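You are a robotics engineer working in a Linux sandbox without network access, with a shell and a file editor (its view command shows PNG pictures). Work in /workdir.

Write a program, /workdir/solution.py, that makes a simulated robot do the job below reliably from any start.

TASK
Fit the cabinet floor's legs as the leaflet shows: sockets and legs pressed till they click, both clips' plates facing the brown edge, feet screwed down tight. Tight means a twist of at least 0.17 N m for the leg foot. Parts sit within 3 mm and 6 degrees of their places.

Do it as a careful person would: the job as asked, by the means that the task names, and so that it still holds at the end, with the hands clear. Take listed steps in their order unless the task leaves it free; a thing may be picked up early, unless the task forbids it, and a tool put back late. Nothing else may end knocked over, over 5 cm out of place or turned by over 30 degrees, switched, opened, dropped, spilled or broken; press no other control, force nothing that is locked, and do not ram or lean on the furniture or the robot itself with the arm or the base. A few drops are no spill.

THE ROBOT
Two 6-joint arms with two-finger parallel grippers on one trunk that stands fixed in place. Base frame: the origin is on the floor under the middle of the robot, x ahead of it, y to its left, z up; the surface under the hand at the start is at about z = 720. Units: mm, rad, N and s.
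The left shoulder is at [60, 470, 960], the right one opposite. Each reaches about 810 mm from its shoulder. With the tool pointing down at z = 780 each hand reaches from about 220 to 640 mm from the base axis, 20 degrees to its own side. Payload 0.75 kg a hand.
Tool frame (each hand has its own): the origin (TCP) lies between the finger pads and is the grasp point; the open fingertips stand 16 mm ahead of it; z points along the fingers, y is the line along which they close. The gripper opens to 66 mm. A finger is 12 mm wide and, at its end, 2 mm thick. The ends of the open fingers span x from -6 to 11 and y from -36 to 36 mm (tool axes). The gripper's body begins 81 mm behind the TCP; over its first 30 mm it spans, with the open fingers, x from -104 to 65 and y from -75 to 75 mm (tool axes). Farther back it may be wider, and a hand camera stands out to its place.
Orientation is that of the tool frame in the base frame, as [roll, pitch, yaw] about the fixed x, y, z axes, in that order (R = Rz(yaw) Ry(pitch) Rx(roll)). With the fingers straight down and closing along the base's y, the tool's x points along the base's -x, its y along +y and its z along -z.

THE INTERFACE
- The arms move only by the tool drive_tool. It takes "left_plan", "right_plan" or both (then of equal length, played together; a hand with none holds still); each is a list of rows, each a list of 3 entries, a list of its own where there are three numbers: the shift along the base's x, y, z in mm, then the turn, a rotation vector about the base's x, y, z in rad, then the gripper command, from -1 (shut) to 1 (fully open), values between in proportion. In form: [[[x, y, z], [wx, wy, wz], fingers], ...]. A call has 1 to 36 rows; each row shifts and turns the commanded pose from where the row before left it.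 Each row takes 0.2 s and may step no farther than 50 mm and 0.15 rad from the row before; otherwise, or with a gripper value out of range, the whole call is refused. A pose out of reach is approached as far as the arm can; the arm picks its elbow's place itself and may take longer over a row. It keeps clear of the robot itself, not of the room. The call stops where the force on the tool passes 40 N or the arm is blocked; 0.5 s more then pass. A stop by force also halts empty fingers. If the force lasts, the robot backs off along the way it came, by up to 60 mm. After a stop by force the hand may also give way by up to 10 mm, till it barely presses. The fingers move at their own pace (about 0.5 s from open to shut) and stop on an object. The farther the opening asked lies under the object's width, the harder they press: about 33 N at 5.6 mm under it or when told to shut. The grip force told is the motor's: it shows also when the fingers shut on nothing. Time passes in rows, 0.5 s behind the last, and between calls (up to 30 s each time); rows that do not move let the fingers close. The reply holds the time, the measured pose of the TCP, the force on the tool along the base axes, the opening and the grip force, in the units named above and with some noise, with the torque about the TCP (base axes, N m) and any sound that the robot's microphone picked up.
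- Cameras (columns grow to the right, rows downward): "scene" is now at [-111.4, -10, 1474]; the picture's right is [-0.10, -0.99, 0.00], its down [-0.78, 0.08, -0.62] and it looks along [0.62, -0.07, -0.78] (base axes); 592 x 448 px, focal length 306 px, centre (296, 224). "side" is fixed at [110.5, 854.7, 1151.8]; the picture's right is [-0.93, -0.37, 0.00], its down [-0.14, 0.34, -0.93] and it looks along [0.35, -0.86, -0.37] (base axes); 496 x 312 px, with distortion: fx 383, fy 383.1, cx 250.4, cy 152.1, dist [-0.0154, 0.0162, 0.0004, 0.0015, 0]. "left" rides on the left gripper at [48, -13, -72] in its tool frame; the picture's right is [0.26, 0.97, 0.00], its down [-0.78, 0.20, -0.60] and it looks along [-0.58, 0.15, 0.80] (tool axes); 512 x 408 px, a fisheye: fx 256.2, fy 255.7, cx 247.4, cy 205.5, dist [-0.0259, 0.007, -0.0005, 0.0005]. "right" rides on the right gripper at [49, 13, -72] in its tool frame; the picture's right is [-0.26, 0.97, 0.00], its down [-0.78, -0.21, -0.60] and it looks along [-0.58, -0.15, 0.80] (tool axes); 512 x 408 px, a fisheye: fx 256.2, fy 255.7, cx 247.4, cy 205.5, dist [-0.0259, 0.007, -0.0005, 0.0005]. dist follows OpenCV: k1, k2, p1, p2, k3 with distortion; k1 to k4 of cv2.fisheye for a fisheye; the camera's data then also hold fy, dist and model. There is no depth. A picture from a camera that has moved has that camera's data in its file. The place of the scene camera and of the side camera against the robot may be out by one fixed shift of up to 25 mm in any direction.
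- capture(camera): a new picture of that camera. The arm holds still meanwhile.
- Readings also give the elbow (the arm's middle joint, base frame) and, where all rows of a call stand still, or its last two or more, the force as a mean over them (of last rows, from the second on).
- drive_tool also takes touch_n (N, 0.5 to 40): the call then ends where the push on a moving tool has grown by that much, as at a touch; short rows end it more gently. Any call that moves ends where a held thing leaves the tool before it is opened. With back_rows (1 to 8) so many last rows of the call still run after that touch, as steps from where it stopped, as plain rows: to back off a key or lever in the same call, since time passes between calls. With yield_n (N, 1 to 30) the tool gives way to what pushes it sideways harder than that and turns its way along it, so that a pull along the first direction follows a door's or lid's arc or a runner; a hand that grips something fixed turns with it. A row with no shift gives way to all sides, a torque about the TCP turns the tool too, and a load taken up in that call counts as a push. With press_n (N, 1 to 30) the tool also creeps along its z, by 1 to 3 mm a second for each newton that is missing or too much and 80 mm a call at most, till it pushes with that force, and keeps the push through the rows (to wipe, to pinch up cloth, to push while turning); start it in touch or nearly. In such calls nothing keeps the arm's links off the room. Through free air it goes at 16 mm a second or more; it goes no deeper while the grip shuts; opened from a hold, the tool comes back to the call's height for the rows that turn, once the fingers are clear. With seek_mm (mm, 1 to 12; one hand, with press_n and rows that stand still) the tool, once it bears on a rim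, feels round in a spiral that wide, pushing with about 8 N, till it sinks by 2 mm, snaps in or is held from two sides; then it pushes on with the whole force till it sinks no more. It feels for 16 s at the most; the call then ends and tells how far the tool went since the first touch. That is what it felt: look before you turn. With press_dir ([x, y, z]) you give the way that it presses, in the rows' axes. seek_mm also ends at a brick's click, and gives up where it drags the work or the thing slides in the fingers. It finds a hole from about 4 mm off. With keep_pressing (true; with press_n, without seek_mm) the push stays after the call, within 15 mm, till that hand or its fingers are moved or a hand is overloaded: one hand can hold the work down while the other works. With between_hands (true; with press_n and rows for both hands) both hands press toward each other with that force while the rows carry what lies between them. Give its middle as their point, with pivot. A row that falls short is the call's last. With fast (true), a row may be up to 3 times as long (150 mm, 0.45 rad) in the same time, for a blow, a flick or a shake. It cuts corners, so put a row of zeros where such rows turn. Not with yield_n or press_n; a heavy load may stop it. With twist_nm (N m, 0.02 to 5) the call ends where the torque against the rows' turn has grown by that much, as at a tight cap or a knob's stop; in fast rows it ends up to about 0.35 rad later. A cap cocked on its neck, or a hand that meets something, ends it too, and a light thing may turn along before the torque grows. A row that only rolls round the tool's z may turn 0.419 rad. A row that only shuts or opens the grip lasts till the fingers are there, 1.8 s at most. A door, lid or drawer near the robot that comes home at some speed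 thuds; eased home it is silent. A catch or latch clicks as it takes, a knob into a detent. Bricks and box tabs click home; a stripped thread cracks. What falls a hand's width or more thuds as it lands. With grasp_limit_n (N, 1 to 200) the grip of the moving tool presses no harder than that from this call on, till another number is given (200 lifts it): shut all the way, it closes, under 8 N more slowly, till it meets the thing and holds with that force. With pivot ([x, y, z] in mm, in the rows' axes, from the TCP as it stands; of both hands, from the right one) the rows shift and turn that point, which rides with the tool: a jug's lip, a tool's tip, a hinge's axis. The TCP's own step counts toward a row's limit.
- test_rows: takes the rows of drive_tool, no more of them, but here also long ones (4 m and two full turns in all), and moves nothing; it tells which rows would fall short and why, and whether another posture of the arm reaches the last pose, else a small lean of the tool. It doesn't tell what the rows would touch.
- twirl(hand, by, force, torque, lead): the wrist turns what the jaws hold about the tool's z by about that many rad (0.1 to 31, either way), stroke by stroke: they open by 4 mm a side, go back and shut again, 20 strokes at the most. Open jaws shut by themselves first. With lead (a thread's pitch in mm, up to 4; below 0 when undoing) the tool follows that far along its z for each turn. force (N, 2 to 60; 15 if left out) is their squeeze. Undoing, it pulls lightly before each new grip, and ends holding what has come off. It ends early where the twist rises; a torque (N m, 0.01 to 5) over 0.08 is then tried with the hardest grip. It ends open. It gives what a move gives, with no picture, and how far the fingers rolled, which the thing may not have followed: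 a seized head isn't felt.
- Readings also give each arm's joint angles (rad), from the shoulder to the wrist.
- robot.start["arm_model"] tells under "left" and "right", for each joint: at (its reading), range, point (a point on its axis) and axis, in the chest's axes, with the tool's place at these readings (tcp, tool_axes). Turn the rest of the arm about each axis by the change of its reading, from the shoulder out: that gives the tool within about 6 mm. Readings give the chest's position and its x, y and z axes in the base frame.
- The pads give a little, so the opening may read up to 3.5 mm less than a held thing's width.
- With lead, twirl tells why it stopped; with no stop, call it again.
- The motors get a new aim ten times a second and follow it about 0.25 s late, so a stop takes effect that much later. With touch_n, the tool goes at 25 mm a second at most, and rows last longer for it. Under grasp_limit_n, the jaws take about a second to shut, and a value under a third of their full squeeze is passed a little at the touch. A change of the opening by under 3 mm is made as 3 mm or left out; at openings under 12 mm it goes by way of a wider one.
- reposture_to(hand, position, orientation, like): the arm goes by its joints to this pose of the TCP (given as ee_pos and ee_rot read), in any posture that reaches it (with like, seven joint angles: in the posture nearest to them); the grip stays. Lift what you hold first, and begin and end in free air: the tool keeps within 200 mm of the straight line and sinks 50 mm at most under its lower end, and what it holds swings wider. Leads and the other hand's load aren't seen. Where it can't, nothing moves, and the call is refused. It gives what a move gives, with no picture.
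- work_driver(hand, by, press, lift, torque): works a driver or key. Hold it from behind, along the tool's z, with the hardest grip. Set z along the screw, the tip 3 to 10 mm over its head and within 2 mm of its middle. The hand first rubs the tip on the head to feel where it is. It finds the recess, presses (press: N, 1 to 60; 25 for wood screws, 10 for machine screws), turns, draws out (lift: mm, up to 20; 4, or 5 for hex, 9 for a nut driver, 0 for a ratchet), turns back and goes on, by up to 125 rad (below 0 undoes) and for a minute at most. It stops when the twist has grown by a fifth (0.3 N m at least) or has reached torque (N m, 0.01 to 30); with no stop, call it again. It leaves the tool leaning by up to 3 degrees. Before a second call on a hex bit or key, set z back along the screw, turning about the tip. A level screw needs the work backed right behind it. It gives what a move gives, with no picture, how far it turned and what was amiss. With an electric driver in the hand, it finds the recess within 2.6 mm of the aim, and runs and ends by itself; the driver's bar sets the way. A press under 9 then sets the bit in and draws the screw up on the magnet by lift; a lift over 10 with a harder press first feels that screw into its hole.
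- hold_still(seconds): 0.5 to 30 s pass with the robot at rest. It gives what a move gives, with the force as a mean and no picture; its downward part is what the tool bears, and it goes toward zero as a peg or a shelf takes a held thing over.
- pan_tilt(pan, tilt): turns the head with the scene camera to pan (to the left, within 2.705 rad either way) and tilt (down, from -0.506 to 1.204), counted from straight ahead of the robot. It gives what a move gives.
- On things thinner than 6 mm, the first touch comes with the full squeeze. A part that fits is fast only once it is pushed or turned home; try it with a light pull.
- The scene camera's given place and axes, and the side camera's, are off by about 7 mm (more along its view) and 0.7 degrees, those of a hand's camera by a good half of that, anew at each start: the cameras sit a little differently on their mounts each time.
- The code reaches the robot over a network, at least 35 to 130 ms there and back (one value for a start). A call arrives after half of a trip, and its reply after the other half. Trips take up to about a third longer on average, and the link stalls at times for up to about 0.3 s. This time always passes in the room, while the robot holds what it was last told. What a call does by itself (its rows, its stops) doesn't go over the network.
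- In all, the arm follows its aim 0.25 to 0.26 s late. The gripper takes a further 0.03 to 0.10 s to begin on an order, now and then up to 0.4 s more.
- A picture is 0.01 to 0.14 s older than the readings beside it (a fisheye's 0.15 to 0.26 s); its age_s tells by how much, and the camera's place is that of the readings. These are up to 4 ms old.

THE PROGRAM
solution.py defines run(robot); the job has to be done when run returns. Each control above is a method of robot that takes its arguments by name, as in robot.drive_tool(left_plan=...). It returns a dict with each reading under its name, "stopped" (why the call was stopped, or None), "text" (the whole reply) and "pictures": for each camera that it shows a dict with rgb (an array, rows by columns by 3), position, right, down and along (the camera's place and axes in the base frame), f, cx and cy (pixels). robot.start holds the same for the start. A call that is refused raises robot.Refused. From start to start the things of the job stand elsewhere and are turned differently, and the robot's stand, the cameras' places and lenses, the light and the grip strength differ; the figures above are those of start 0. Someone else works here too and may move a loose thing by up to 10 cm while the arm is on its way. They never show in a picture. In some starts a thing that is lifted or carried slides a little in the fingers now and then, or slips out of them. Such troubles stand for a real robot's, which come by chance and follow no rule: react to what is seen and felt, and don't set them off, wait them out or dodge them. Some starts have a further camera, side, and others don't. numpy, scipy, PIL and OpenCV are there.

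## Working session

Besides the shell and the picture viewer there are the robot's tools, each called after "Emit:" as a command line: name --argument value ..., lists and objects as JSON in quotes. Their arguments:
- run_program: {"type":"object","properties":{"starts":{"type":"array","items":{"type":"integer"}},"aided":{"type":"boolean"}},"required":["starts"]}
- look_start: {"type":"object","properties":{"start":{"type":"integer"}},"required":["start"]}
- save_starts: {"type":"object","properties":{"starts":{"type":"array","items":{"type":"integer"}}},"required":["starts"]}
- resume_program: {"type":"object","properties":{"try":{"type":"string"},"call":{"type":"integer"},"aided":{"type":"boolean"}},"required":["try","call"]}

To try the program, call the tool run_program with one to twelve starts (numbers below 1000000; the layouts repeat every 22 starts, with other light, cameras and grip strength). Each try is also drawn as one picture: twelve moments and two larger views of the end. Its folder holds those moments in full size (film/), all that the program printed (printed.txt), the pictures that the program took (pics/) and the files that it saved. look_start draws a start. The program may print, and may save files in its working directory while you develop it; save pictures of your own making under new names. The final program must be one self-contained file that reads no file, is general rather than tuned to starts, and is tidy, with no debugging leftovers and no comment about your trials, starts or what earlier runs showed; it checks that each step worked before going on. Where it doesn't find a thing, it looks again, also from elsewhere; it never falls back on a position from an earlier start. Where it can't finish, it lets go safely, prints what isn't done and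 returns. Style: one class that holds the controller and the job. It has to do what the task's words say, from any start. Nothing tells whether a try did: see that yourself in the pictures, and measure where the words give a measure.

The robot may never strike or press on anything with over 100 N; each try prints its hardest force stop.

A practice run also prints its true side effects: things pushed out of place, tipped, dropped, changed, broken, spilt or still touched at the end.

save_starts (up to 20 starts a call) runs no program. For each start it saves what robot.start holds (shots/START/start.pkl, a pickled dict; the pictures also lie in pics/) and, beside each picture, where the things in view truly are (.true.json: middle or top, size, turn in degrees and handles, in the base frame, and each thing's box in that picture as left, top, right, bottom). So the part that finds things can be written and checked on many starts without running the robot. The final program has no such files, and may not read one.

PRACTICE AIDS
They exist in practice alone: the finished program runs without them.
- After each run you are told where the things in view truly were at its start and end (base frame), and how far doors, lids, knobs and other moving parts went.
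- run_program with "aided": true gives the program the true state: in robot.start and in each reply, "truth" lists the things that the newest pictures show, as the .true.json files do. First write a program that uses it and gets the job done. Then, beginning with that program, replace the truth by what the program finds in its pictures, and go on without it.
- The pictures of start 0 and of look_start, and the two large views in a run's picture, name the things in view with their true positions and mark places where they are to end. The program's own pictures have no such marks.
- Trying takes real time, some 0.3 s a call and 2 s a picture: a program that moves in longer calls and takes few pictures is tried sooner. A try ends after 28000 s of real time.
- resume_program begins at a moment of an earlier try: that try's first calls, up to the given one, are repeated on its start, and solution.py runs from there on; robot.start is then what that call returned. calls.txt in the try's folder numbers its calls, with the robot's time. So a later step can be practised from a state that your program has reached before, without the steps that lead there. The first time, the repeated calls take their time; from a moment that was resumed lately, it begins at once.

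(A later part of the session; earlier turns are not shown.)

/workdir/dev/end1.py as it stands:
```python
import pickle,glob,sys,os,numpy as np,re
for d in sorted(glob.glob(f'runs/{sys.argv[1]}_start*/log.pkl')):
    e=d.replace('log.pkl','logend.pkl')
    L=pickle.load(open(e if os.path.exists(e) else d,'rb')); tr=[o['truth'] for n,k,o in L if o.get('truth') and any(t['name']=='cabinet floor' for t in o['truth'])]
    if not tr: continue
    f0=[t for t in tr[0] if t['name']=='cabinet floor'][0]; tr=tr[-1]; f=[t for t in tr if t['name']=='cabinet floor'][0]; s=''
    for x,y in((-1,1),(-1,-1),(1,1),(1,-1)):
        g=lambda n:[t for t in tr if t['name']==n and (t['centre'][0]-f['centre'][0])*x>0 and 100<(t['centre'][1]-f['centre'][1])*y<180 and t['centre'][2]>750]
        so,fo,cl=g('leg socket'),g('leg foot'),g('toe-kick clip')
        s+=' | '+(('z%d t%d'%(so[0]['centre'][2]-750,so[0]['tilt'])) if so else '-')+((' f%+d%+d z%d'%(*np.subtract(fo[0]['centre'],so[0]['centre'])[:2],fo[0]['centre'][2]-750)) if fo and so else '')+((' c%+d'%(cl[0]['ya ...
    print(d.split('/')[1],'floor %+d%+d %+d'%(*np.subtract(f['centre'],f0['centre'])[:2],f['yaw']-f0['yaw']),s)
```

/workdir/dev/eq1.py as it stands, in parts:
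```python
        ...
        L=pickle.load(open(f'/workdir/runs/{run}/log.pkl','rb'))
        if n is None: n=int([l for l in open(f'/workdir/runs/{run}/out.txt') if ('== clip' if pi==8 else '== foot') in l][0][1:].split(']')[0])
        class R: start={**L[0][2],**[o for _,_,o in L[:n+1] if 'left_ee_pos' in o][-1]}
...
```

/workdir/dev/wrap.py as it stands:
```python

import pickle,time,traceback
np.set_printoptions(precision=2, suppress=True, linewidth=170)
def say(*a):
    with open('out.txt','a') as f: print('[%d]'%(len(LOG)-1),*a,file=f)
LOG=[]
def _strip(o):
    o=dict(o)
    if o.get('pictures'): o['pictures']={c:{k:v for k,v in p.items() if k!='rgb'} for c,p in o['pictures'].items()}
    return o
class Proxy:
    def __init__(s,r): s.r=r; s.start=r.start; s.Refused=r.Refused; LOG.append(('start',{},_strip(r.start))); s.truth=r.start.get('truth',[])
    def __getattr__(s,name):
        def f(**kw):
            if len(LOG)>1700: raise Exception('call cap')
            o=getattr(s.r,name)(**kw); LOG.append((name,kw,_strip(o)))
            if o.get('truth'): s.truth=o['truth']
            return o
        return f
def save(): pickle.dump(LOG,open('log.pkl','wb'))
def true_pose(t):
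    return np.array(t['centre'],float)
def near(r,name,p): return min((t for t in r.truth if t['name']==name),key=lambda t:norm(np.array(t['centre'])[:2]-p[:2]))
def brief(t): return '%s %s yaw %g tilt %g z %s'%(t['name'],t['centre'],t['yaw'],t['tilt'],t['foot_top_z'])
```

```bash
cd /workdir; cp -r src tmp/src_030; python3 dev/end1.py 030; grep -n "!!\|SETBACK\|pick False\|inserted None\|None$" runs/030_start*/out.txt | grep -v "foot height\|it sank and bears" | cut -c1-150 | sed 's#runs/030_##; s#/out.txt##'
```

```text
030_start100 floor -2+1 +0  | z6 t0 f+0+0 z81 c+2 | z6 t0 f+0+0 z81 c+1 | z6 t0 f+0+0 z81 | z6 t0 f+0+0 z81
030_start89 floor -5-1 -1  | z6 t0 f+0+0 z81 c+2 | z6 t0 f+0+0 z81 c-1 | z6 t0 f+0+0 z81 | z6 t0 f+0+0 z81
030_start90 floor -10-2 -1  | z6 t0 f+0+0 z81 c+1 | z6 t0 f+0+0 z81 c+0 | z7 t0 f+0+0 z81 | z6 t0 f+0+0 z81
030_start91 floor -10-4 +0  | z7 t0 f+0+1 z81 c-3 | z6 t0 f+0+0 z81 c+0 | z6 t0 f+0+0 z81 | z6 t0 f+0+0 z81
030_start92 floor -9+0 +0  | z7 t1 f-1+1 z81 c+1 | z6 t0 f+0+0 z81 c+0 | z6 t0 f+0+0 z81 | z6 t0 f+0+0 z81
030_start93 floor -11-4 +0  | z6 t0 f+0+0 z81 c-2 | z6 t0 f+0+0 z81 c-1 | z6 t0 f+0+0 z81 | z6 t0 f+0+0 z81
030_start94 floor -6+1 +1  | z6 t0 f+0+0 z81 c+0 | z6 t0 f+0+0 z81 c+1 | z6 t0 f+0+0 z81 | z6 t0 f+0+0 z81
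030_start95 floor -6+1 +1  | z6 t0 f+0+0 z81 c+0 | z6 t0 f+0+0 z81 c+0 | z6 t0 f+0+0 z81 | z6 t0 f+0+0 z81
030_start96 floor -8+0 +0  | z6 t0 f+0+0 z81 c+0 | z6 t0 f+0+0 z81 c+1 | z6 t0 f+0+0 z81 | z6 t0 f+0+0 z81
030_start97 floor -7+2 +1  | z7 t1 f+0+1 z81 c+1 | z6 t0 f+0+0 z81 c+1 | z7 t1 f+0+1 z81 | z6 t0 f+0+0 z81
030_start98 floor -8-4 -2  | z7 t0 f+0+0 z81 c+1 | z6 t0 f+0+0 z81 c+0 | z6 t0 f+0+0 z81 | z6 t0 f+0+0 z81
030_start99 floor -8-1 -1  | z6 t0 f+0+0 z81 c+1 | z6 t0 f+0+0 z81 c+1 | z7 t0 f+0+0 z81 | z6 t0 f+0+0 z81
start100:29:[104]   pick False score 0.34 [0. 0. 0. 0. 0. 0.] 60.0
start100:86:[195]   !! left stopped in row 5 (left hand): the force on the tool passed its limit at 41 N (the readings are from after
start100:168:[310] SETBACK the leg slipped out of the fingers
start100:200:[347]   pick False score 0.81 [ 3.34 -3.48 -3.91  3.23 -3.31  2.92] 50.0
start89:54:[145] SETBACK the socket slipped out of the fingers
start89:138:[264] SETBACK the leg slipped out of the fingers
start89:169:[299]   pick False score 0.72 [ 1.58  0.74 -6.54 12.76  0.35  2.46] 50.2
start89:311:[571]   pick False score 0.89 [ -5.86   0.14  -2.35 -69.32  -4.95 134.91] 65.7
start90:57:[148] SETBACK the socket slipped out of the fingers
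start90:241:[428]   pick False score 0.33 [ -9.15  -7.13  -3.25  11.6  -15.56  97.73] 60.8
start90:248:[432]   pick False score 0.82 [ 19.07   4.85   0.65  -9.34  18.5  -89.13] 58.9
start90:254:[439] SETBACK the clip slipped out of the fingers
start90:260:[446]   pick False score 0.69 [-3.96  0.37  2.87  2.85  3.62 -0.3 ] 58.9
start91:134:[241]   pick False score 0.71 [0. 0. 0. 0. 0. 0.] 49.9
start91:349:[611]   pick False score 0.79 [  1.2   -4.83   0.5  -10.29  -0.72 -14.33] 65.9
start91:366:[635] SETBACK the foot is not where it should be
start91:371:[644] SETBACK the foot is not where it should be
start96:71:[180]   inserted None
start96:197:[380]   pick False score 0.56 [ 2.31 -2.33 -3.87  0.6   0.39  5.03] 50.4
start98:181:[326] SETBACK the leg slipped out of the fingers
start98:191:[334]   pick False score 0.68 [ 2.67 -0.36 -1.1  -6.69 -1.08 -6.7 ] 42.5
start99:219:[424] SETBACK the foot slipped out of the fingers
```

```bash
cd /workdir; wc -l src/*.py; cat dev/mk.sh; ls runs | tail -15
```

```text
   161 src/a_geom.py
   278 src/b_vision.py
   343 src/c_parts.py
   375 src/d_control.py
    93 src/e_stock.py
   139 src/f_plan.py
   513 src/g_job.py
  1902 total
#!/bin/bash
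# mk.sh experiment.py [state.pkl ...]
cd /workdir
cat src/[a-z]_*.py dev/wrap.py dev/xtra.py dev/$1 > solution.py
shift
if [ -n "$1" ]; then python3 -c "
import sys
print('STATES=[pickle.loads(b) for b in %r]'%[open(f,'rb').read() for f in sys.argv[1:]])" "$@" >> solution.py; fi
python3 -m py_compile solution.py
029_start86
029_start87
029_start88
030_start100
030_start89
030_start90
030_start91
030_start92
030_start93
030_start94
030_start95
030_start96
030_start97
030_start98
030_start99
```

```bash
cd /workdir; grep -n "not where it should be" runs/030_start91/out.txt; grep -n -i "force\|stopp" runs/030_start100/out.txt | head
```

```text
366:[635] SETBACK the foot is not where it should be
371:[644] SETBACK the foot is not where it should be
86:[195]   !! left stopped in row 5 (left hand): the force on the tool passed its limit at 41 N (the readings are from after the stop); the commanded pose is now the measured one None [-1.   1.4  2.9]
134:[262]   !! right stopped in row 3 (right hand): it sank and bears again, or is held from two sides; the commanded pose is now the measured one None [-0.7 -0.2  2.4]
187:[336]   !! left stopped in row 3 (left hand): it sank and bears again, or is held from two sides; the commanded pose is now the measured one None [-4.4  1.9  4.5]
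```

```bash
cd /workdir; sed -n 340,385p runs/030_start91/out.txt | cut -c1-260; echo ----; sed -n 74,95p runs/030_start100/out.txt | cut -c1-260
```

```text
[595]   stroke 1 of 120 lean 44 [-0.45  0.18 -0.65] tilt 1.4 F [-3.5  0.7 -2.6] Mz -0.35 op 48.4 STOP
[599]   floor 0.80 255 [-2.    0.06  1.28] [-0.04  0.09 -0.04] 
[599]   foot height 0.6 score 0.36 off [0.66 0.47 0.59] true (array([0., 0.]), 0)
[599]   press_down
[606]   floor 0.77 279 [-2.15  0.14  1.17] [-0.08  0.01 -0.08] 
[606]   foot height 0.6 score 0.35 off [0.64 0.15 0.65] true (array([0., 0.]), 0)
[608] == foot 1  real 2302 
[608]   next 0.4s right cost 0.9 foot(-182 -239 -14 t54 h-169 q2.1 k0.0) lean 20hi op 66 -> goal [ -68. -140.   81.] tilt 0 tool head -90 lean 20
[611]   stock ~foot(-181 -244 -13 t56 h167 q1.9 k0.0)
[611]   pick False score 0.79 [  1.2   -4.83   0.5  -10.29  -0.72 -14.33] 65.9
[611] == foot 1  real 2311 
[611]   next 0.3s right cost 0.6 foot(-181 -244 -14 t55 h170 q1.9 k0.0) lean 20hi op 66 -> goal [ -68. -140.   81.] tilt 0 tool head -90 lean 20
[618]   pick True score 0.70 [ 0.69  2.11 -1.62  4.78  3.37  5.83] 48.0
[618] == foot 1  real 2322 held
[618]   insert head -90 lean 20 strain 0.0
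[621]   hold 0.60 [ 0.    0.04 -2.15 -0.19 -1.72 -0.07]
[621]   floor 0.84 118 [-1.94 -0.25  0.95] [-0.15  0.13 -0.2 ] 
[624]   home 3 [ 0.01 -0.32  0.97] 0.1 el 81
[625]   sink 7 [ 0.06  0.81 -1.99] F [-0.1 -0.8  4.2]
[626]   sink 3 [ 0.75  1.56 -1.95] F [-0.4 -1.8  7.5]
[627]   sink 3 [ 1.28  2.01 -2.2 ] F [-2.  -2.5 11.7]
[627]   inserted 2.2
[627] == foot 1  real 2363 held
[632]   floor 0.77 324 [-1.54 -0.5  -0.07] [-0.13 -0.05 -0.26] 
[632]   foot height 10.4 score 0.15 off [ 1.61  0.3  10.39] true (array([5., 5.]), 0)
[634]   home 2 [0.3  0.48 0.58] 0.2 el 62
[635] SETBACK the foot is not where it should be
[637] == foot 1  real 2401 
[642]   floor 0.74 320 [-2.37 -0.65  0.08] [-0.11 -0.02 -0.43] 
[642]   foot height 10.3 score 0.21 off [ 2.4   0.49 10.31] true (array([3., 1.]), 2)
[643]   home 1 [-0.08  0.02 -0.85] 0.4 el 62
[644] SETBACK the foot is not where it should be
[646] == foot 1  real 2429 
[646]   search
[648]   stock +foot(-18 -107 12 t179 h180 q1.3 k0.0)
[648]   searched short 0
[648]   next 10.1s left cost 0.2 foot(70 502 -15 t1 h0 q2.3 k0.0) lean 20 op 66 -> goal [-65. -40.  15.] tilt 0 tool head -45 lean 20
[656]   settle 2.9 in 4 dF [ 3.1  0.7 -2.6]
[658]   pick True score 0.77 [-0.59  0.56  0.15  0.01 -0.15 -0.  ] 48.4
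[658] == foot 1  real 2471 held
[658]   put left cost 0.1 held lean 20 op 0 -> goal [-65. -40.  15.] tilt 0 tool head -45 lean 20
[660]   hold 0.59 [-1.09  0.04 -2.19  0.21 -1.58 -0.07]
[663]   settle 3.0 in 3 dF [ 3.8 -6.2 -1.3]
[667] == foot 1  real 2498 
[667]   next 0.6s right cost 0.1 foot(-65 -40 16 t1 h30 q2.0 k0.0) lean 20 op 66 -> goal [ -68. -140.   81.] tilt 0 tool head -270 lean 20
[674]   pick True score 0.83 [-0.1   0.53 -2.21 -0.48 -0.66  0.01] 48.0
----
[184]   home 4 [ 0.24 -0.18  0.45] 0.1 el 67
[185]   sink 7 [2.13 1.02 0.05] F [-0.7 -0.4  6.1]
[186]   sink 3 [ 2.36  0.64 -1.06] F [-3.3  1.2  8.2]
[187]   seek [-0.34  1.2  -7.38] F [10.1 -5.3  6.4]  [-3.5, 1.0, -6.6]
[188]   hold 0.77 [ 0.05  0.04 -0.78 -0.35  1.55  0.21]
[188]   inserted 6.8
[189]   push 6 [-3.21  2.04  3.23] F [ 7.6 -2.6 12.7] 
[190]   push 11 [-3.33  2.09  2.92] F [ 7.8 -4.9 20.9] 
[191]   push 16 [-3.55  2.14  2.73] F [ 9.4 -4.8 24. ] 
[192]   push 21 [-3.89  2.03  2.61] F [10.7 -4.9 26.1] 
[193]   push 26 [-5.53  2.53 -0.43] F [ 9.1 -5.7 25.5] 
[194]   push 30 [-5.19  2.34 -1.54] F [15.3 -8.  34.4] 
[195]   !! left stopped in row 5 (left hand): the force on the tool passed its limit at 41 N (the readings are from after the stop); the commanded pose is now the measured one None [-1.   1.4  2.9]
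[195]   push 34 [-5.21  2.22 -1.74] F [-1.   1.4  2.9] 
[196]   push 0 [-5.37  2.17 -1.62] F [ 0.3  0.2 -1.2] 
[197]   hold 0.80 [-4.1  -0.01 -2.16 -0.2  -3.16  0.11]
[198]   push 6 [-2.71  2.55  2.45] F [ 0.7 -1.4  7.9] 
[199]   push 11 [-2.52  2.52  2.24] F [ 1.3 -1.9 14.5] 
[200]   push 16 [-2.43  2.51  1.04] F [ 3.1 -2.1 19.8] snap
[201]   push 0 [-2.55  2.4   1.13] F [-2.3  0.8  0.3] 
[204]   floor 0.90 168 [-3.15  2.69 -0.85] [0.11 0.02 0.69] MOVED
[204]   inspect 0.85 True [-0.64  0.15  0.02 -0.42 -0.23  0.  ]
```

```bash
cd /workdir; cat src/g_job.py
```

```text
    # ------------------------------------------------------------ handling parts

    def pick(self, route):
        """Takes a part. Returns False if it turns out to lie otherwise than the plan assumed."""
        arm, part = route.arm, route.part
        kind, planned = part.kind, part.T
        self.park(self.other(arm))
        arm.grip = route.opening
        part.misses.append(planned @ route.grasp)
        self.travel(arm, planned @ route.grasp @ pose(-STAND_OFF * Z))
        part.quality = min(part.quality, 1.)
        view = self.take_stock(arm)
        if not self.is_loose(part) or part.kind is not kind:
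            self.last_seen = [planned[:3, 3]]
            return False
        if kind is SOCKET and not part.known:
            part.T = pose(part.T[:3, 3], swing(planned[:3, 2], part.T[:3, 2]) @ planned[:3, :3])
        fit = best_fit(fit_pose(view, close_up(kind), part.T, [3, 3, 3, 4 * DEG, 4 * DEG, 4 * DEG], reaches)
                       for reaches in ((8, 5, 3, 2, 2), (16, 12, 8, 5, 3, 2, 2)))
        if fit.score < 0.4:
            part.quality = 0.5
            return False
        part.T, part.quality = fit.T, max(part.quality, WELL_SEEN)
        goal, change = part.T @ route.grasp, difference(part.T, planned)
        room = self.room(self.obstacles(without=part), [goal, goal @ pose(-15 * Z)], route.opening).min()
        if (norm(change[:3]) > 12 or norm(change[3:]) > 12 * DEG or np.isinf(self.strain(arm, goal))
                or room < -3 - part.leeway):
            return False
        self.glide(arm, goal @ pose(-28 * Z))
        if self.settle(arm, goal, 1.1, 3) > 6:
            self.let_go(arm, route.opening, 40)
            return False
        self.set_fingers(arm, 0, grasp_limit_n=200)
        if not route.width - 4.5 < arm.opening < route.width + 2:
            part.quality = 0.5
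            self.let_go(arm, route.opening)
            return False
        self.loose = [other for other in self.loose if other is not part]
        arm.held = altered(part, T=inverse(route.grasp), width=route.width, firm=route.firm,
                           known=part.known * (kind is LEG))
        arm.clicked = False
        self.glide(arm, shifted(self.tool(arm), 40 * Z))
        return True

    def let_go(self, arm, opening, back=STAND_OFF):
        """Opens the fingers and draws the hand back along them."""
        arm.held = None
        self.set_fingers(arm, opening)
        self.glide(arm, self.tool(arm) @ pose(-back * Z), 2)

    def check_hold(self, arm):
        """Takes a picture and finds how the held part lies in the fingers, where it may have slid."""
        view, held = self.look(arm), arm.held
        own, shape = altered(view, T=arm.mount), close_up(held.kind)
        spread = np.diag([4, 0.8, 4, 1.5 * DEG, 6 * DEG, 1.5 * DEG]) ** 2
        spread[3:, 3:] += np.outer(held.T[:3, 2], held.T[:3, 2]) * (6 * DEG * (held.kind is CLIP)) ** 2
        fit = fit_pose(own, shape, held.T, spread, (10, 7, 5, 3, 2, 2))
        slides = product((-6, 0, 6), [0], (-6, 0, 6), [0], (-14 * DEG, 0, 14 * DEG), [0])
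        rival = best_fit(fit_pose(own, shape, nudged(held.T, slide), spread, (12, 8, 5, 3, 2, 2)) for slide in slides)
        fit = rival if rival.score > fit.score + 0.05 else fit
        if fit.score > 0.3:
            held.T = fit.T
        hide(view, apply(view.tool @ held.T, held.kind.skin[::2] * 1.04))
        return view

    def put_down(self, route):
        """Lays the held part down."""
        arm, part = route.arm, route.arm.held
        self.travel(arm, shifted(route.goal @ inverse(part.T), 22 * Z))
        self.check_hold(arm)
        goal = route.goal @ inverse(part.T)
        self.settle(arm, shifted(goal, 4 * Z), 1.5, 2)
        self.glide(arm, shifted(goal, -0.5 * Z), 2)
        self.loose.append(loose_part(part.kind, self.tool(arm) @ part.T, 0.8, part.known))
        self.last_seen = [route.goal[:3, 3]]
        self.let_go(arm, part.width + 14)
        self.take_stock(arm)

    def plan_showing(self, arm):
        """Where the other hand can see the held socket side on against the white floor.

        Returns, for each spin of the socket, this hand's pose, the other's as close by as it may come, and their cost.
        """
        viewer, held, obstacles = self.other(arm), arm.held, self.obstacles()
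        shown = np.array([pose(axes=turn(262 * DEG * Y)) @ spun(spin * DEG) @ inverse(held.T) for spin in FINE_ROUND])
        seeing = np.array([pose(axes=turn(16 * DEG * Y)) @ pose(-apply(viewer.mount, distance * SIGHT))
                           for distance in range(165, 256, 10)])
        steps = np.sum([self.room(solid_set([(HAND_SPACE, T)]), shown, arm.opening, held) < -4 for T in seeing[:-1]], 0)
        seeing, best = seeing[steps], (np.inf, None)
        for spot, heading, slope in product(FLOOR_SPOTS[:10], (90, 70, 50), (40, 55)):
            axes = pointing(arm.side * heading * DEG, slope * DEG)
            stage = pose(apply(self.floor, spot) - axes[:, 2] * 70 / np.cos(slope * DEG), axes)
            costs = self.strain(arm, stage @ shown) + self.strain(viewer, stage @ seeing)
            costs += steps / 4 + (spot[1] / 120) ** 2
            if np.sort(costs)[5] < best[0]:
                costs[self.room(obstacles, stage @ shown, arm.opening, held) < 10] = np.inf
                costs[self.room(obstacles, stage @ seeing, FULL_OPENING) < 10] = np.inf
                if np.sort(costs)[5] < best[0]:
                    best = np.sort(costs)[5], (stage @ shown, stage @ seeing, costs)
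        return best[1]

    def find_pegs(self, arm):
        """Shows the held socket to the other hand's camera to see where its pegs are. Returns whether they show."""
        viewer, held = self.other(arm), arm.held
        self.check_hold(arm)
        showing = self.plan_showing(arm)
        if not showing:
            return False
        shown, seeing, costs = showing
        preference = 0.3 * np.abs(self.posture(arm, shown)[:, 5] - arm.q[5])
        for attempt in range(4):
            choice = (costs + preference).argmin()
            self.travel(arm, shown[choice])
            self.travel(viewer, seeing[choice])
            view = self.look(viewer)
            self.park(viewer)
            pegs = sight_pegs(view, self.tool(arm) @ held.T)
            held.T = held.T @ spun(pegs.spin)
            if pegs.clear and pegs.doubt < (1.4 + 0.3 * attempt) * DEG:
                held.known = 1.
                break
            line = np.einsum('nij,j->ni', shown[:, :3, :3], held.T[:3, 1])
            askew = np.arccos(np.abs(line @ unit(shown[choice][:3, 3] - view.T[:3, 3])))
            preference, costs[choice] = ((askew - 45 * DEG) / (15 * DEG)) ** 2, np.inf
        return held.known > 0

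    # ------------------------------------------------------------ fitting

    def locate_floor(self, view):
        """The floor's pose as a picture shows it, or as last known. The floor may slide a little as it is worked on."""
        fit = self.sight_floor(view, rough=False)
        if fit.score < 0.6:
            spread = [10, 10, 3, DEG, DEG, 3 * DEG]
            fit = best_fit([fit, fit_pose(view, self.assembly(), self.floor, spread, (24, 16, 10, 6, 4, 3, 2))])
        if fit.score < 0.45 and fit.count > 100:
            fit = max(fit, self.sight_floor(view, rough=True), key=lambda fit: fit.score - 0.15 * (fit.count < 80))
        if fit.score < (0.45 if fit.count >= 25 else 0.65):
            return self.floor
        slide = difference(fit.T, self.floor) * [1, 1, 0, 0, 0, 1]
        if fit.score > 0.65 and norm(slide[:2]) + 150 * abs(slide[5]) > 3:
            self.floor = nudged(self.floor, slide)
        return fit.T

    def over(self, arm, seat, height):
        """The tool's pose at which the held part is at a height above a seat."""
        return shifted(seat, height * Z) @ inverse(arm.held.T)

    def height_over(self, arm, seat):
        return (self.tool(arm) @ arm.held.T - seat)[2, 3]

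    def align(self, place, spin):
        """Hovers over a place. Returns the pose that the held part will have in it; None if that is out of reach."""
        arm, hover = place.arm, place.kind.entry + 7
        seat = self.floor @ place.local @ spin
        for _ in range(4):
            self.glide(arm, self.over(arm, seat, hover), 2)
            seat = self.locate_floor(self.check_hold(arm)) @ place.local @ spin
            if np.isinf(self.strain(arm, self.over(arm, seat, hover))):
                return None
            change = difference(self.over(arm, seat, hover), self.tool(arm))
            if norm(change[:3]) < 4 and norm(change[3:]) < 2.5 * DEG:
                break
        return seat

    def push(self, arm, axes, force):
        """Pushes the held part straight down from where it is, keeping it set along these axes."""
        middle = apply(self.tool(arm), arm.held.T[:3, 3])
        return self.bear(arm, self.over(arm, pose(middle, axes), 0), -force * Z, middle)

    def is_upright(self, arm):
        """Takes a picture, and returns whether the held part still stands upright in the fingers."""
        return angle_between((self.check_hold(arm).tool @ arm.held.T)[:3, 2], Z) < 8 * DEG

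    def enter(self, arm, seat):
        """Lowers the held part from just above its place. Returns whether it went in."""
        kind = arm.held.kind

        def depth():
            return kind.entry - self.height_over(arm, seat)

        self.sink(arm, 7, 7)
        for hopeless in (-2, 1.2):
            if hopeless < depth() < kind.bite + 0.2:
                self.sink(arm, 3, 3)
        if depth() > kind.bite or kind is CLIP or kind is FOOT:
            return depth() > kind.bite - 0.9 * (kind is FOOT)
        self.feel_in(arm)
        return depth() > kind.bite - 1.2 and self.is_upright(arm) and depth() > kind.bite - 1.2

    def insert(self, place, spin):
        """Sets the held part into its place. Returns the pose that it will have at home; None if it won't go in."""
        arm, kind = place.arm, place.kind
        self.travel(arm, self.over(arm, self.floor @ place.local @ spin, kind.entry + 24), 0)
        tries = 1 if kind is SOCKET else 2 if kind is LEG else 6
        for offset in ((0, 0), (0, 0), (0.9, 0), (-0.9, 0), (0, 0.9), (0, -0.9))[:tries]:
            seat = self.align(place, spin)
            if seat is None:
                break
            seat = shifted(seat, [*offset, 0])
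            self.home_in(arm, self.over(arm, seat, kind.entry + 2.5), apply(arm.held.T, kind.skin[:, 2].min() * Z))
            if self.enter(arm, seat):
                return seat
            self.push(arm, seat[:3, :3], 0)
        return None

    def back_out(self, arm, seat):
        """Lifts the held part off a place that it didn't go home in, and takes a wider look at the floor."""
        rise = arm.held.kind.entry + 20 - self.height_over(arm, seat)
        self.follow(arm, self.line(arm, shifted(self.tool(arm), rise * Z), 3))
        self.travel(arm, self.tool(arm) @ pose(-STAND_OFF * Z))
        self.locate_floor(self.check_hold(arm))

    def press_home(self, arm, seat):
        """Presses the held part down, harder and harder, till it clicks; if it doesn't, again with a slight lean."""
        held, across = arm.held, self.tool(arm)[:3, 1]
        if self.height_over(arm, seat) > 8:
            seat = pose([*apply(self.tool(arm), held.T[:3, 3])[:2], seat[2, 3]], seat[:3, :3])
            self.follow(arm, self.line(arm, self.over(arm, seat, 5), 3))
        for lean in (0 * Z, 0 * Z, across, -across, np.cross(across, Z), np.cross(Z, across)):
            axes = turn(2.5 * DEG * lean) @ seat[:3, :3]
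            for force in (6, 11, 16, 21, 26, 30, 34, 37):
                if arm.clicked or self.height_over(arm, seat) < -5 or self.push(arm, axes, force)['stopped']:
                    break
            self.push(arm, seat[:3, :3], 0)
            if arm.clicked:
                return True
            if not self.is_upright(arm) or self.height_over(arm, seat) > held.kind.entry:
                return False
        return held.kind is SOCKET and self.height_over(arm, seat) < 2.5

    def slide_down(self, arm, seat):
        """Slides the held clip down its leg till it is on the socket."""
        for height in (38, 26, 14, 5, 0.5):
            self.follow(arm, self.line(arm, self.over(arm, seat, height), 3))
            if self.height_over(arm, seat) > height + 6:
                return False
        return True

    def inspect(self, place):
        """Takes a picture of a place. Returns whether its part is in it."""
        view = self.look(place.arm)
        seat = self.locate_floor(view) @ place.local
        fit = fit_pose(view, close_up(place.kind), seat, [2, 2, 4, 3 * DEG, 3 * DEG, 6 * DEG], (10, 6, 4, 3, 2, 2))
        return fit.score > 0.25 and norm(fit.T[:3, 3] - seat[:3, 3]) < 6

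    def vacate(self, place):
        """Notes that a place's part has come off and lies near it."""
        place.filled, place.done, place.turned = False, False, 0
        self.last_seen = [apply(self.floor, place.local[:3, 3])]

    def fit_held(self, place):
        """Fits the part in the hand to its place. Returns False if the part has to be taken anew."""
        arm, kind = place.arm, place.kind
        for _ in range(4 if kind is SOCKET else 2):
            if kind is SOCKET and not arm.held.known and not self.find_pegs(arm):
                return False
            route = self.plan_fitting(arm.held, place)
            if route is None:
                return False
            seat = self.insert(place, inverse(self.floor @ place.local) @ route.goal)
            if seat is not None and (kind is FOOT or (self.slide_down if kind is CLIP else self.press_home)(arm, seat)):
                break
            self.back_out(arm, route.goal)
            if kind is SOCKET:
                arm.held.known = 0
            elif kind is LEG and seat is not None:
                self.note_open_end(arm.held, -0.8)  # only the closed end clicks
        else:
            return False
        place.filled, place.done = True, kind is not FOOT
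        if kind is FOOT:
            return True
        self.let_go(arm, arm.held.width + 13, 70 if kind is CLIP else STAND_OFF)
        if kind is CLIP:
            self.square_clip(place)
        elif not self.inspect(place):
            self.vacate(place)
        return True

    # ------------------------------------------------------------ screwing

    def sweep(self, place, hold):
        """The headings of the foot between which a hold can turn it clockwise in one stroke."""
        arm, middle = place.arm, self.floor @ place.local
        radial = heading_of(middle[:3, 3] - arm.shoulder) - heading_of(middle[:, 0]) - heading_of(hold[:, 1])
        angles = radial + np.arange(180, -1, -5) * DEG
        poses = np.array([middle @ spun(angle) @ hold for angle in angles])
        fine = (self.room(self.obstacles(without=place), poses, FULL_OPENING) > 2) & (self.strain(arm, poses) < 1.5)
        fine &= self.strain(arm, shifted(poses, FOOT.entry * Z)) < 1.5
        fine &= self.posture(arm, poses)[:, 2] > LEAST_BEND + 5 * DEG
        runs = np.split(angles, np.flatnonzero(np.diff(fine)) + 1)[int(not fine[0])::2]
        return max(((run[0], run[-1]) for run in runs), key=lambda ends: ends[0] - ends[1], default=(0, 0))

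    def orbit(self, arm, axis, hold, start, end, sink=0., step=0.1, **options):
        """Takes the tool round the z of a pose."""
        count = int(abs(end - start) / step) + 1
        poses = [axis @ pose(-sink * share * Z) @ spun(start + (end - start) * share) @ hold
                 for share in np.arange(1, count + 1) / count]
        return self.follow(arm, self.posture(arm, np.array(poses)), **options)

    def sight_foot(self, place, foot):
        """Takes a picture, and returns the seat of a foot that stands in its leg and how far the foot is off it."""
        view = self.look(place.arm)
        fit = fit_pose(view, FOOT, foot, [2, 2, 3, DEG, DEG, DEG], (12, 8, 5, 3, 2, 2))
        foot = fit.T if fit.score > 0.4 else foot
        hide(view, apply(foot, FOOT.skin[::2] * 1.04))
        seat = self.locate_floor(view) @ place.local
        seat[2, 3] = (seat + self.floor @ place.local)[2, 3] / 2
        return seat, apply(inverse(seat), foot[:3, 3])

    def grip_foot(self, place, start, hold, force):
        """Closes the fingers on a foot that stands in its leg. Returns the pose at which they closed."""
        arm, upright = place.arm, hold[2, 2] < -0.999
        error = difference(self.tool(arm), start)[:3]
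        across = abs(error @ start[:3, 1])
        if (norm(error[:2]) if upright else across) > 0.9 or norm(error) > 2.2:
            if across > 8 or norm(error) > 25 or self.home_in(arm, start, apply(inverse(hold), 8 * Z), 0.6, 5) > 5:
                raise RuntimeError('the fingers are not round the foot')
        start = self.tool(arm) if upright else start
        self.set_fingers(arm, 0, grasp_limit_n=force)
        if abs(arm.opening - 48.5) > 3:
            if arm.opening < 36:
                self.vacate(place)
            raise RuntimeError('the foot is not where it should be')
        return start

    def release_foot(self, arm):
        """Takes the push off a foot, and then the fingers."""
        self.bear(arm, self.tool(arm), 0 * Z, self.tool(arm)[:3, 3])
        self.set_fingers(arm, 62)

    def stroke(self, place, foot, hold, first, last, gently):
        """Grips the foot, turns it, lets go and turns back. Returns the angle turned and whether the twist ended it.

        The hand bears down as it turns, so that a sideways pull can't lever the socket off the floor.
        """
        arm, start = place.arm, spun(first) @ hold
        axis = self.grip_foot(place, foot @ start, hold, 25) @ inverse(start)
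        self.bear(arm, self.tool(arm), -STEADYING * Z, axis[:3, 3])
        grip = inverse(axis @ spun(first)) @ self.tool(arm)
        reply = self.orbit(arm, axis, grip, first, last, LEAD * (first - last), 0.05 if gently else 0.1,
                           push=STEADYING, twist_nm=TIGHT)
        angle = wrap(-heading_of((inverse(axis @ spun(first)) @ self.tool(arm) @ inverse(grip))[:, 0]) - 1.5) + 1.5
        self.release_foot(arm)
        self.orbit(arm, shifted(axis, -LEAD * angle * Z), hold, first - angle, first, rest=2)
        return angle, bool(reply['stopped'])

    def press_down(self, place, foot, seat, hold):
        """Presses on a tight foot, to set its socket flat on the floor again if the turning has rocked it."""
        arm = place.arm
        for _ in range(3):
            self.grip_foot(place, foot @ hold, hold, 200)
            goal = shifted(self.tool(arm), (seat - foot)[:3, 3] * [1, 1, 0])
            for force in (14, 22, 28, 33, 37):
                if self.bear(arm, goal, -force * Z, seat[:3, 3])['stopped'] or force > 25 and arm.clicked:
                    break
            self.release_foot(arm)
            seat, offset = self.sight_foot(place, foot)
            if norm(offset[:2]) < 2.2 and arm.clicked:
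                break
            foot = seat @ pose(offset)
        return norm(offset) < 4.5

    def screw_down(self, place):
        """Turns a foot that stands in its leg, stroke by stroke, till it is down and tight."""
        arm, holds = place.arm, [grasp(8, 0, lean * DEG, PAD * [lean > 0, 1, 1]) for lean in range(0, 46, 5)]
        sweeps = [self.sweep(place, hold) for hold in holds]
        spans = np.array([first - last for first, last in sweeps])
        choice = np.argmax(spans - 7.5 * DEG * np.arange(len(holds)) - 9 * (spans < 30 * DEG))
        (first, last), hold = sweeps[choice], holds[choice]
        foot, stops = self.floor @ place.local @ pose(LEAD * max(THREAD - place.turned, 0) * Z), 0
        self.let_go(arm, FULL_OPENING, 35)
        self.travel(arm, foot @ spun(first) @ hold @ pose(-35 * Z), 1)
        self.glide(arm, foot @ spun(first) @ hold, 2)
        arm.clicked = True
        for _ in range(int(2 * THREAD / max(first - last, 0.5))):
            seat, offset = self.sight_foot(place, foot)
            foot = seat @ pose(offset * [0.6, 0.6, 1])
            if stops >= (2 if place.turned > 0.96 * THREAD else 4):
                place.done = offset[2] < 3.5 and self.press_down(place, foot, seat, spun(first) @ hold)
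                break
            if min(self.posture(arm, foot @ spun(end) @ hold)[2] for end in (first, last)) < LEAST_BEND:
                break
            angle, stopped = self.stroke(place, foot, hold, first, last, place.turned + first - last > 0.9 * THREAD)
            stops = 0 if not stopped else stops + 1 if angle < 25 * DEG else 1
            foot, place.turned = shifted(foot, -LEAD * angle * Z), place.turned + angle
        self.let_go(arm, FULL_OPENING, 45)

    # ------------------------------------------------------------ turning the clips

    def sight_clip(self, place):
        """Takes a picture. Returns a fitted clip's place and how far the clip is turned from it (None if unseen)."""
        view = self.look(place.arm)
        seat = self.locate_floor(view) @ place.local
        spread = [1.5, 1.5, 1.5, 1.5 * DEG, 1.5 * DEG, 8 * DEG]
        fit = best_fit(fit_pose(view, CLIP, seat @ spun(spin * DEG), spread) for spin in range(-40, 41, 8))
        spin = heading_of((inverse(seat) @ fit.T)[:, 0])
        return pose(fit.T[:3, 3], seat[:3, :3]), spin if fit.score > 0.4 else None

    def square_clip(self, place):
        """Turns a fitted clip by its plate till that faces the brown edge. Returns whether it does."""
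        arm, hold = place.arm, PLATE @ grasp(1, 0, 35 * DEG)
        self.park(self.other(arm))
        arm.grip = 56
        self.travel(arm, self.floor @ place.local @ hold @ pose(-35 * Z))
        for attempt in range(7):
            seat, spin = self.sight_clip(place)
            if attempt == 6 or spin is not None and abs(spin) < (1.8 + 0.25 * attempt) * DEG:
                break
            if spin is None:
                aside = self.floor @ place.local @ spun((-1) ** attempt * 15 * DEG)
                self.travel(arm, aside @ hold @ pose(-(45 + 5 * attempt) * Z))
                continue
            self.glide(arm, seat @ spun(spin) @ hold @ pose(-20 * Z))
            self.glide(arm, seat @ spun(spin) @ hold)
            self.home_in(arm, seat @ spun(spin) @ hold, PAD)
            self.set_fingers(arm, 0, grasp_limit_n=8)
            self.orbit(arm, seat, inverse(seat @ spun(spin)) @ self.tool(arm), spin, 0, step=0.02, rest=2)
            self.let_go(arm, 56, 35)
        return spin is not None and abs(spin) < 5 * DEG

    # ------------------------------------------------------------ the job

    def advance(self, place):
        """Takes one step toward filling a place. Returns False if no way is left."""
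        kind = place.kind
        holder = next((arm for arm in self.arms if arm.held), None)
        if place.filled:
            self.screw_down(place)
        elif holder:
            if not (holder is place.arm and self.fit_held(place)):
                route = self.plan_put(holder, holder.held, place)
                if route is None:
                    return False
                self.put_down(route)
        else:
            self.clear_doubts()
            if self.shortfall([kind]):
                self.search([kind])
            route = self.plan_next(place)
            if route is None:
                return False
            if kind is LEG and route.part.known < SURE and route.part.looks < 2:
                self.examine(route.part, route.part.looks)
                route.part.looks += 1
            else:
                self.pick(route)
        return True

    def recover(self):
        """Brings the hands into the open after a setback."""
        for arm in self.arms:
            if not arm.parked:
                if not arm.held:
                    self.set_fingers(arm, FULL_OPENING)
                self.glide(arm, shifted(self.tool(arm), 45 * Z))

    def set_up(self):
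        for arm in self.arms:
            self.park(arm)
        if not self.find_floor():
            return False
        for arm in self.arms:
            self.park(self.other(arm))
            if not self.calibrate(arm):
                return False
        self.search(thorough=True)
        return True

    def persist(self, place, step):
        """Repeats a step of the work on a place till the place is done or no way is left."""
        for _ in range(24):
            try:
                if place.done or not step(place):
                    break
            except (RuntimeError, self.robot.Refused) as setback:
                print(f'Setback: {setback}.')
                self.recover()
        return place.done

    def finish_clip(self, place):
        place.done = self.square_clip(place)
        return False

    def stand_down(self):
        """Lays down whatever is still held and parks the arms."""
        for arm in self.arms:
            if arm.held:
                spot = apply(self.floor, -(self.tool(arm)[2, :3] @ apply(arm.held.T, arm.held.kind.skin).T).min() * Z)
                self.travel(arm, pose(spot + 25 * Z, self.tool(arm)[:3, :3]))
                self.glide(arm, pose(spot, self.tool(arm)[:3, :3]), 2)
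                self.let_go(arm, FULL_OPENING)
            self.park(arm)

    def fit_all(self, kind):
        """Fills all places of a kind, going round them again with a fresh look at the parts if one is left over."""
        for _ in range(3):
            if all([self.persist(place, self.advance) for place in self.places if place.kind is kind]):
                return True
            for part in self.loose:
                part.quality, part.looks = min(part.quality, 0.6 if part.kind is kind else 1), 0
        return False

    def run(self):
        if self.set_up() and all(self.fit_all(kind) for kind in KINDS):
            for place in self.places:
                if place.kind is CLIP:
                    place.done = False
                    self.persist(place, self.finish_clip)
        self.stand_down()
        left = [place.kind.name for place in self.places if not place.done]
        print('Not done: ' + ', '.join(left) if left else 'All parts are fitted.')
```

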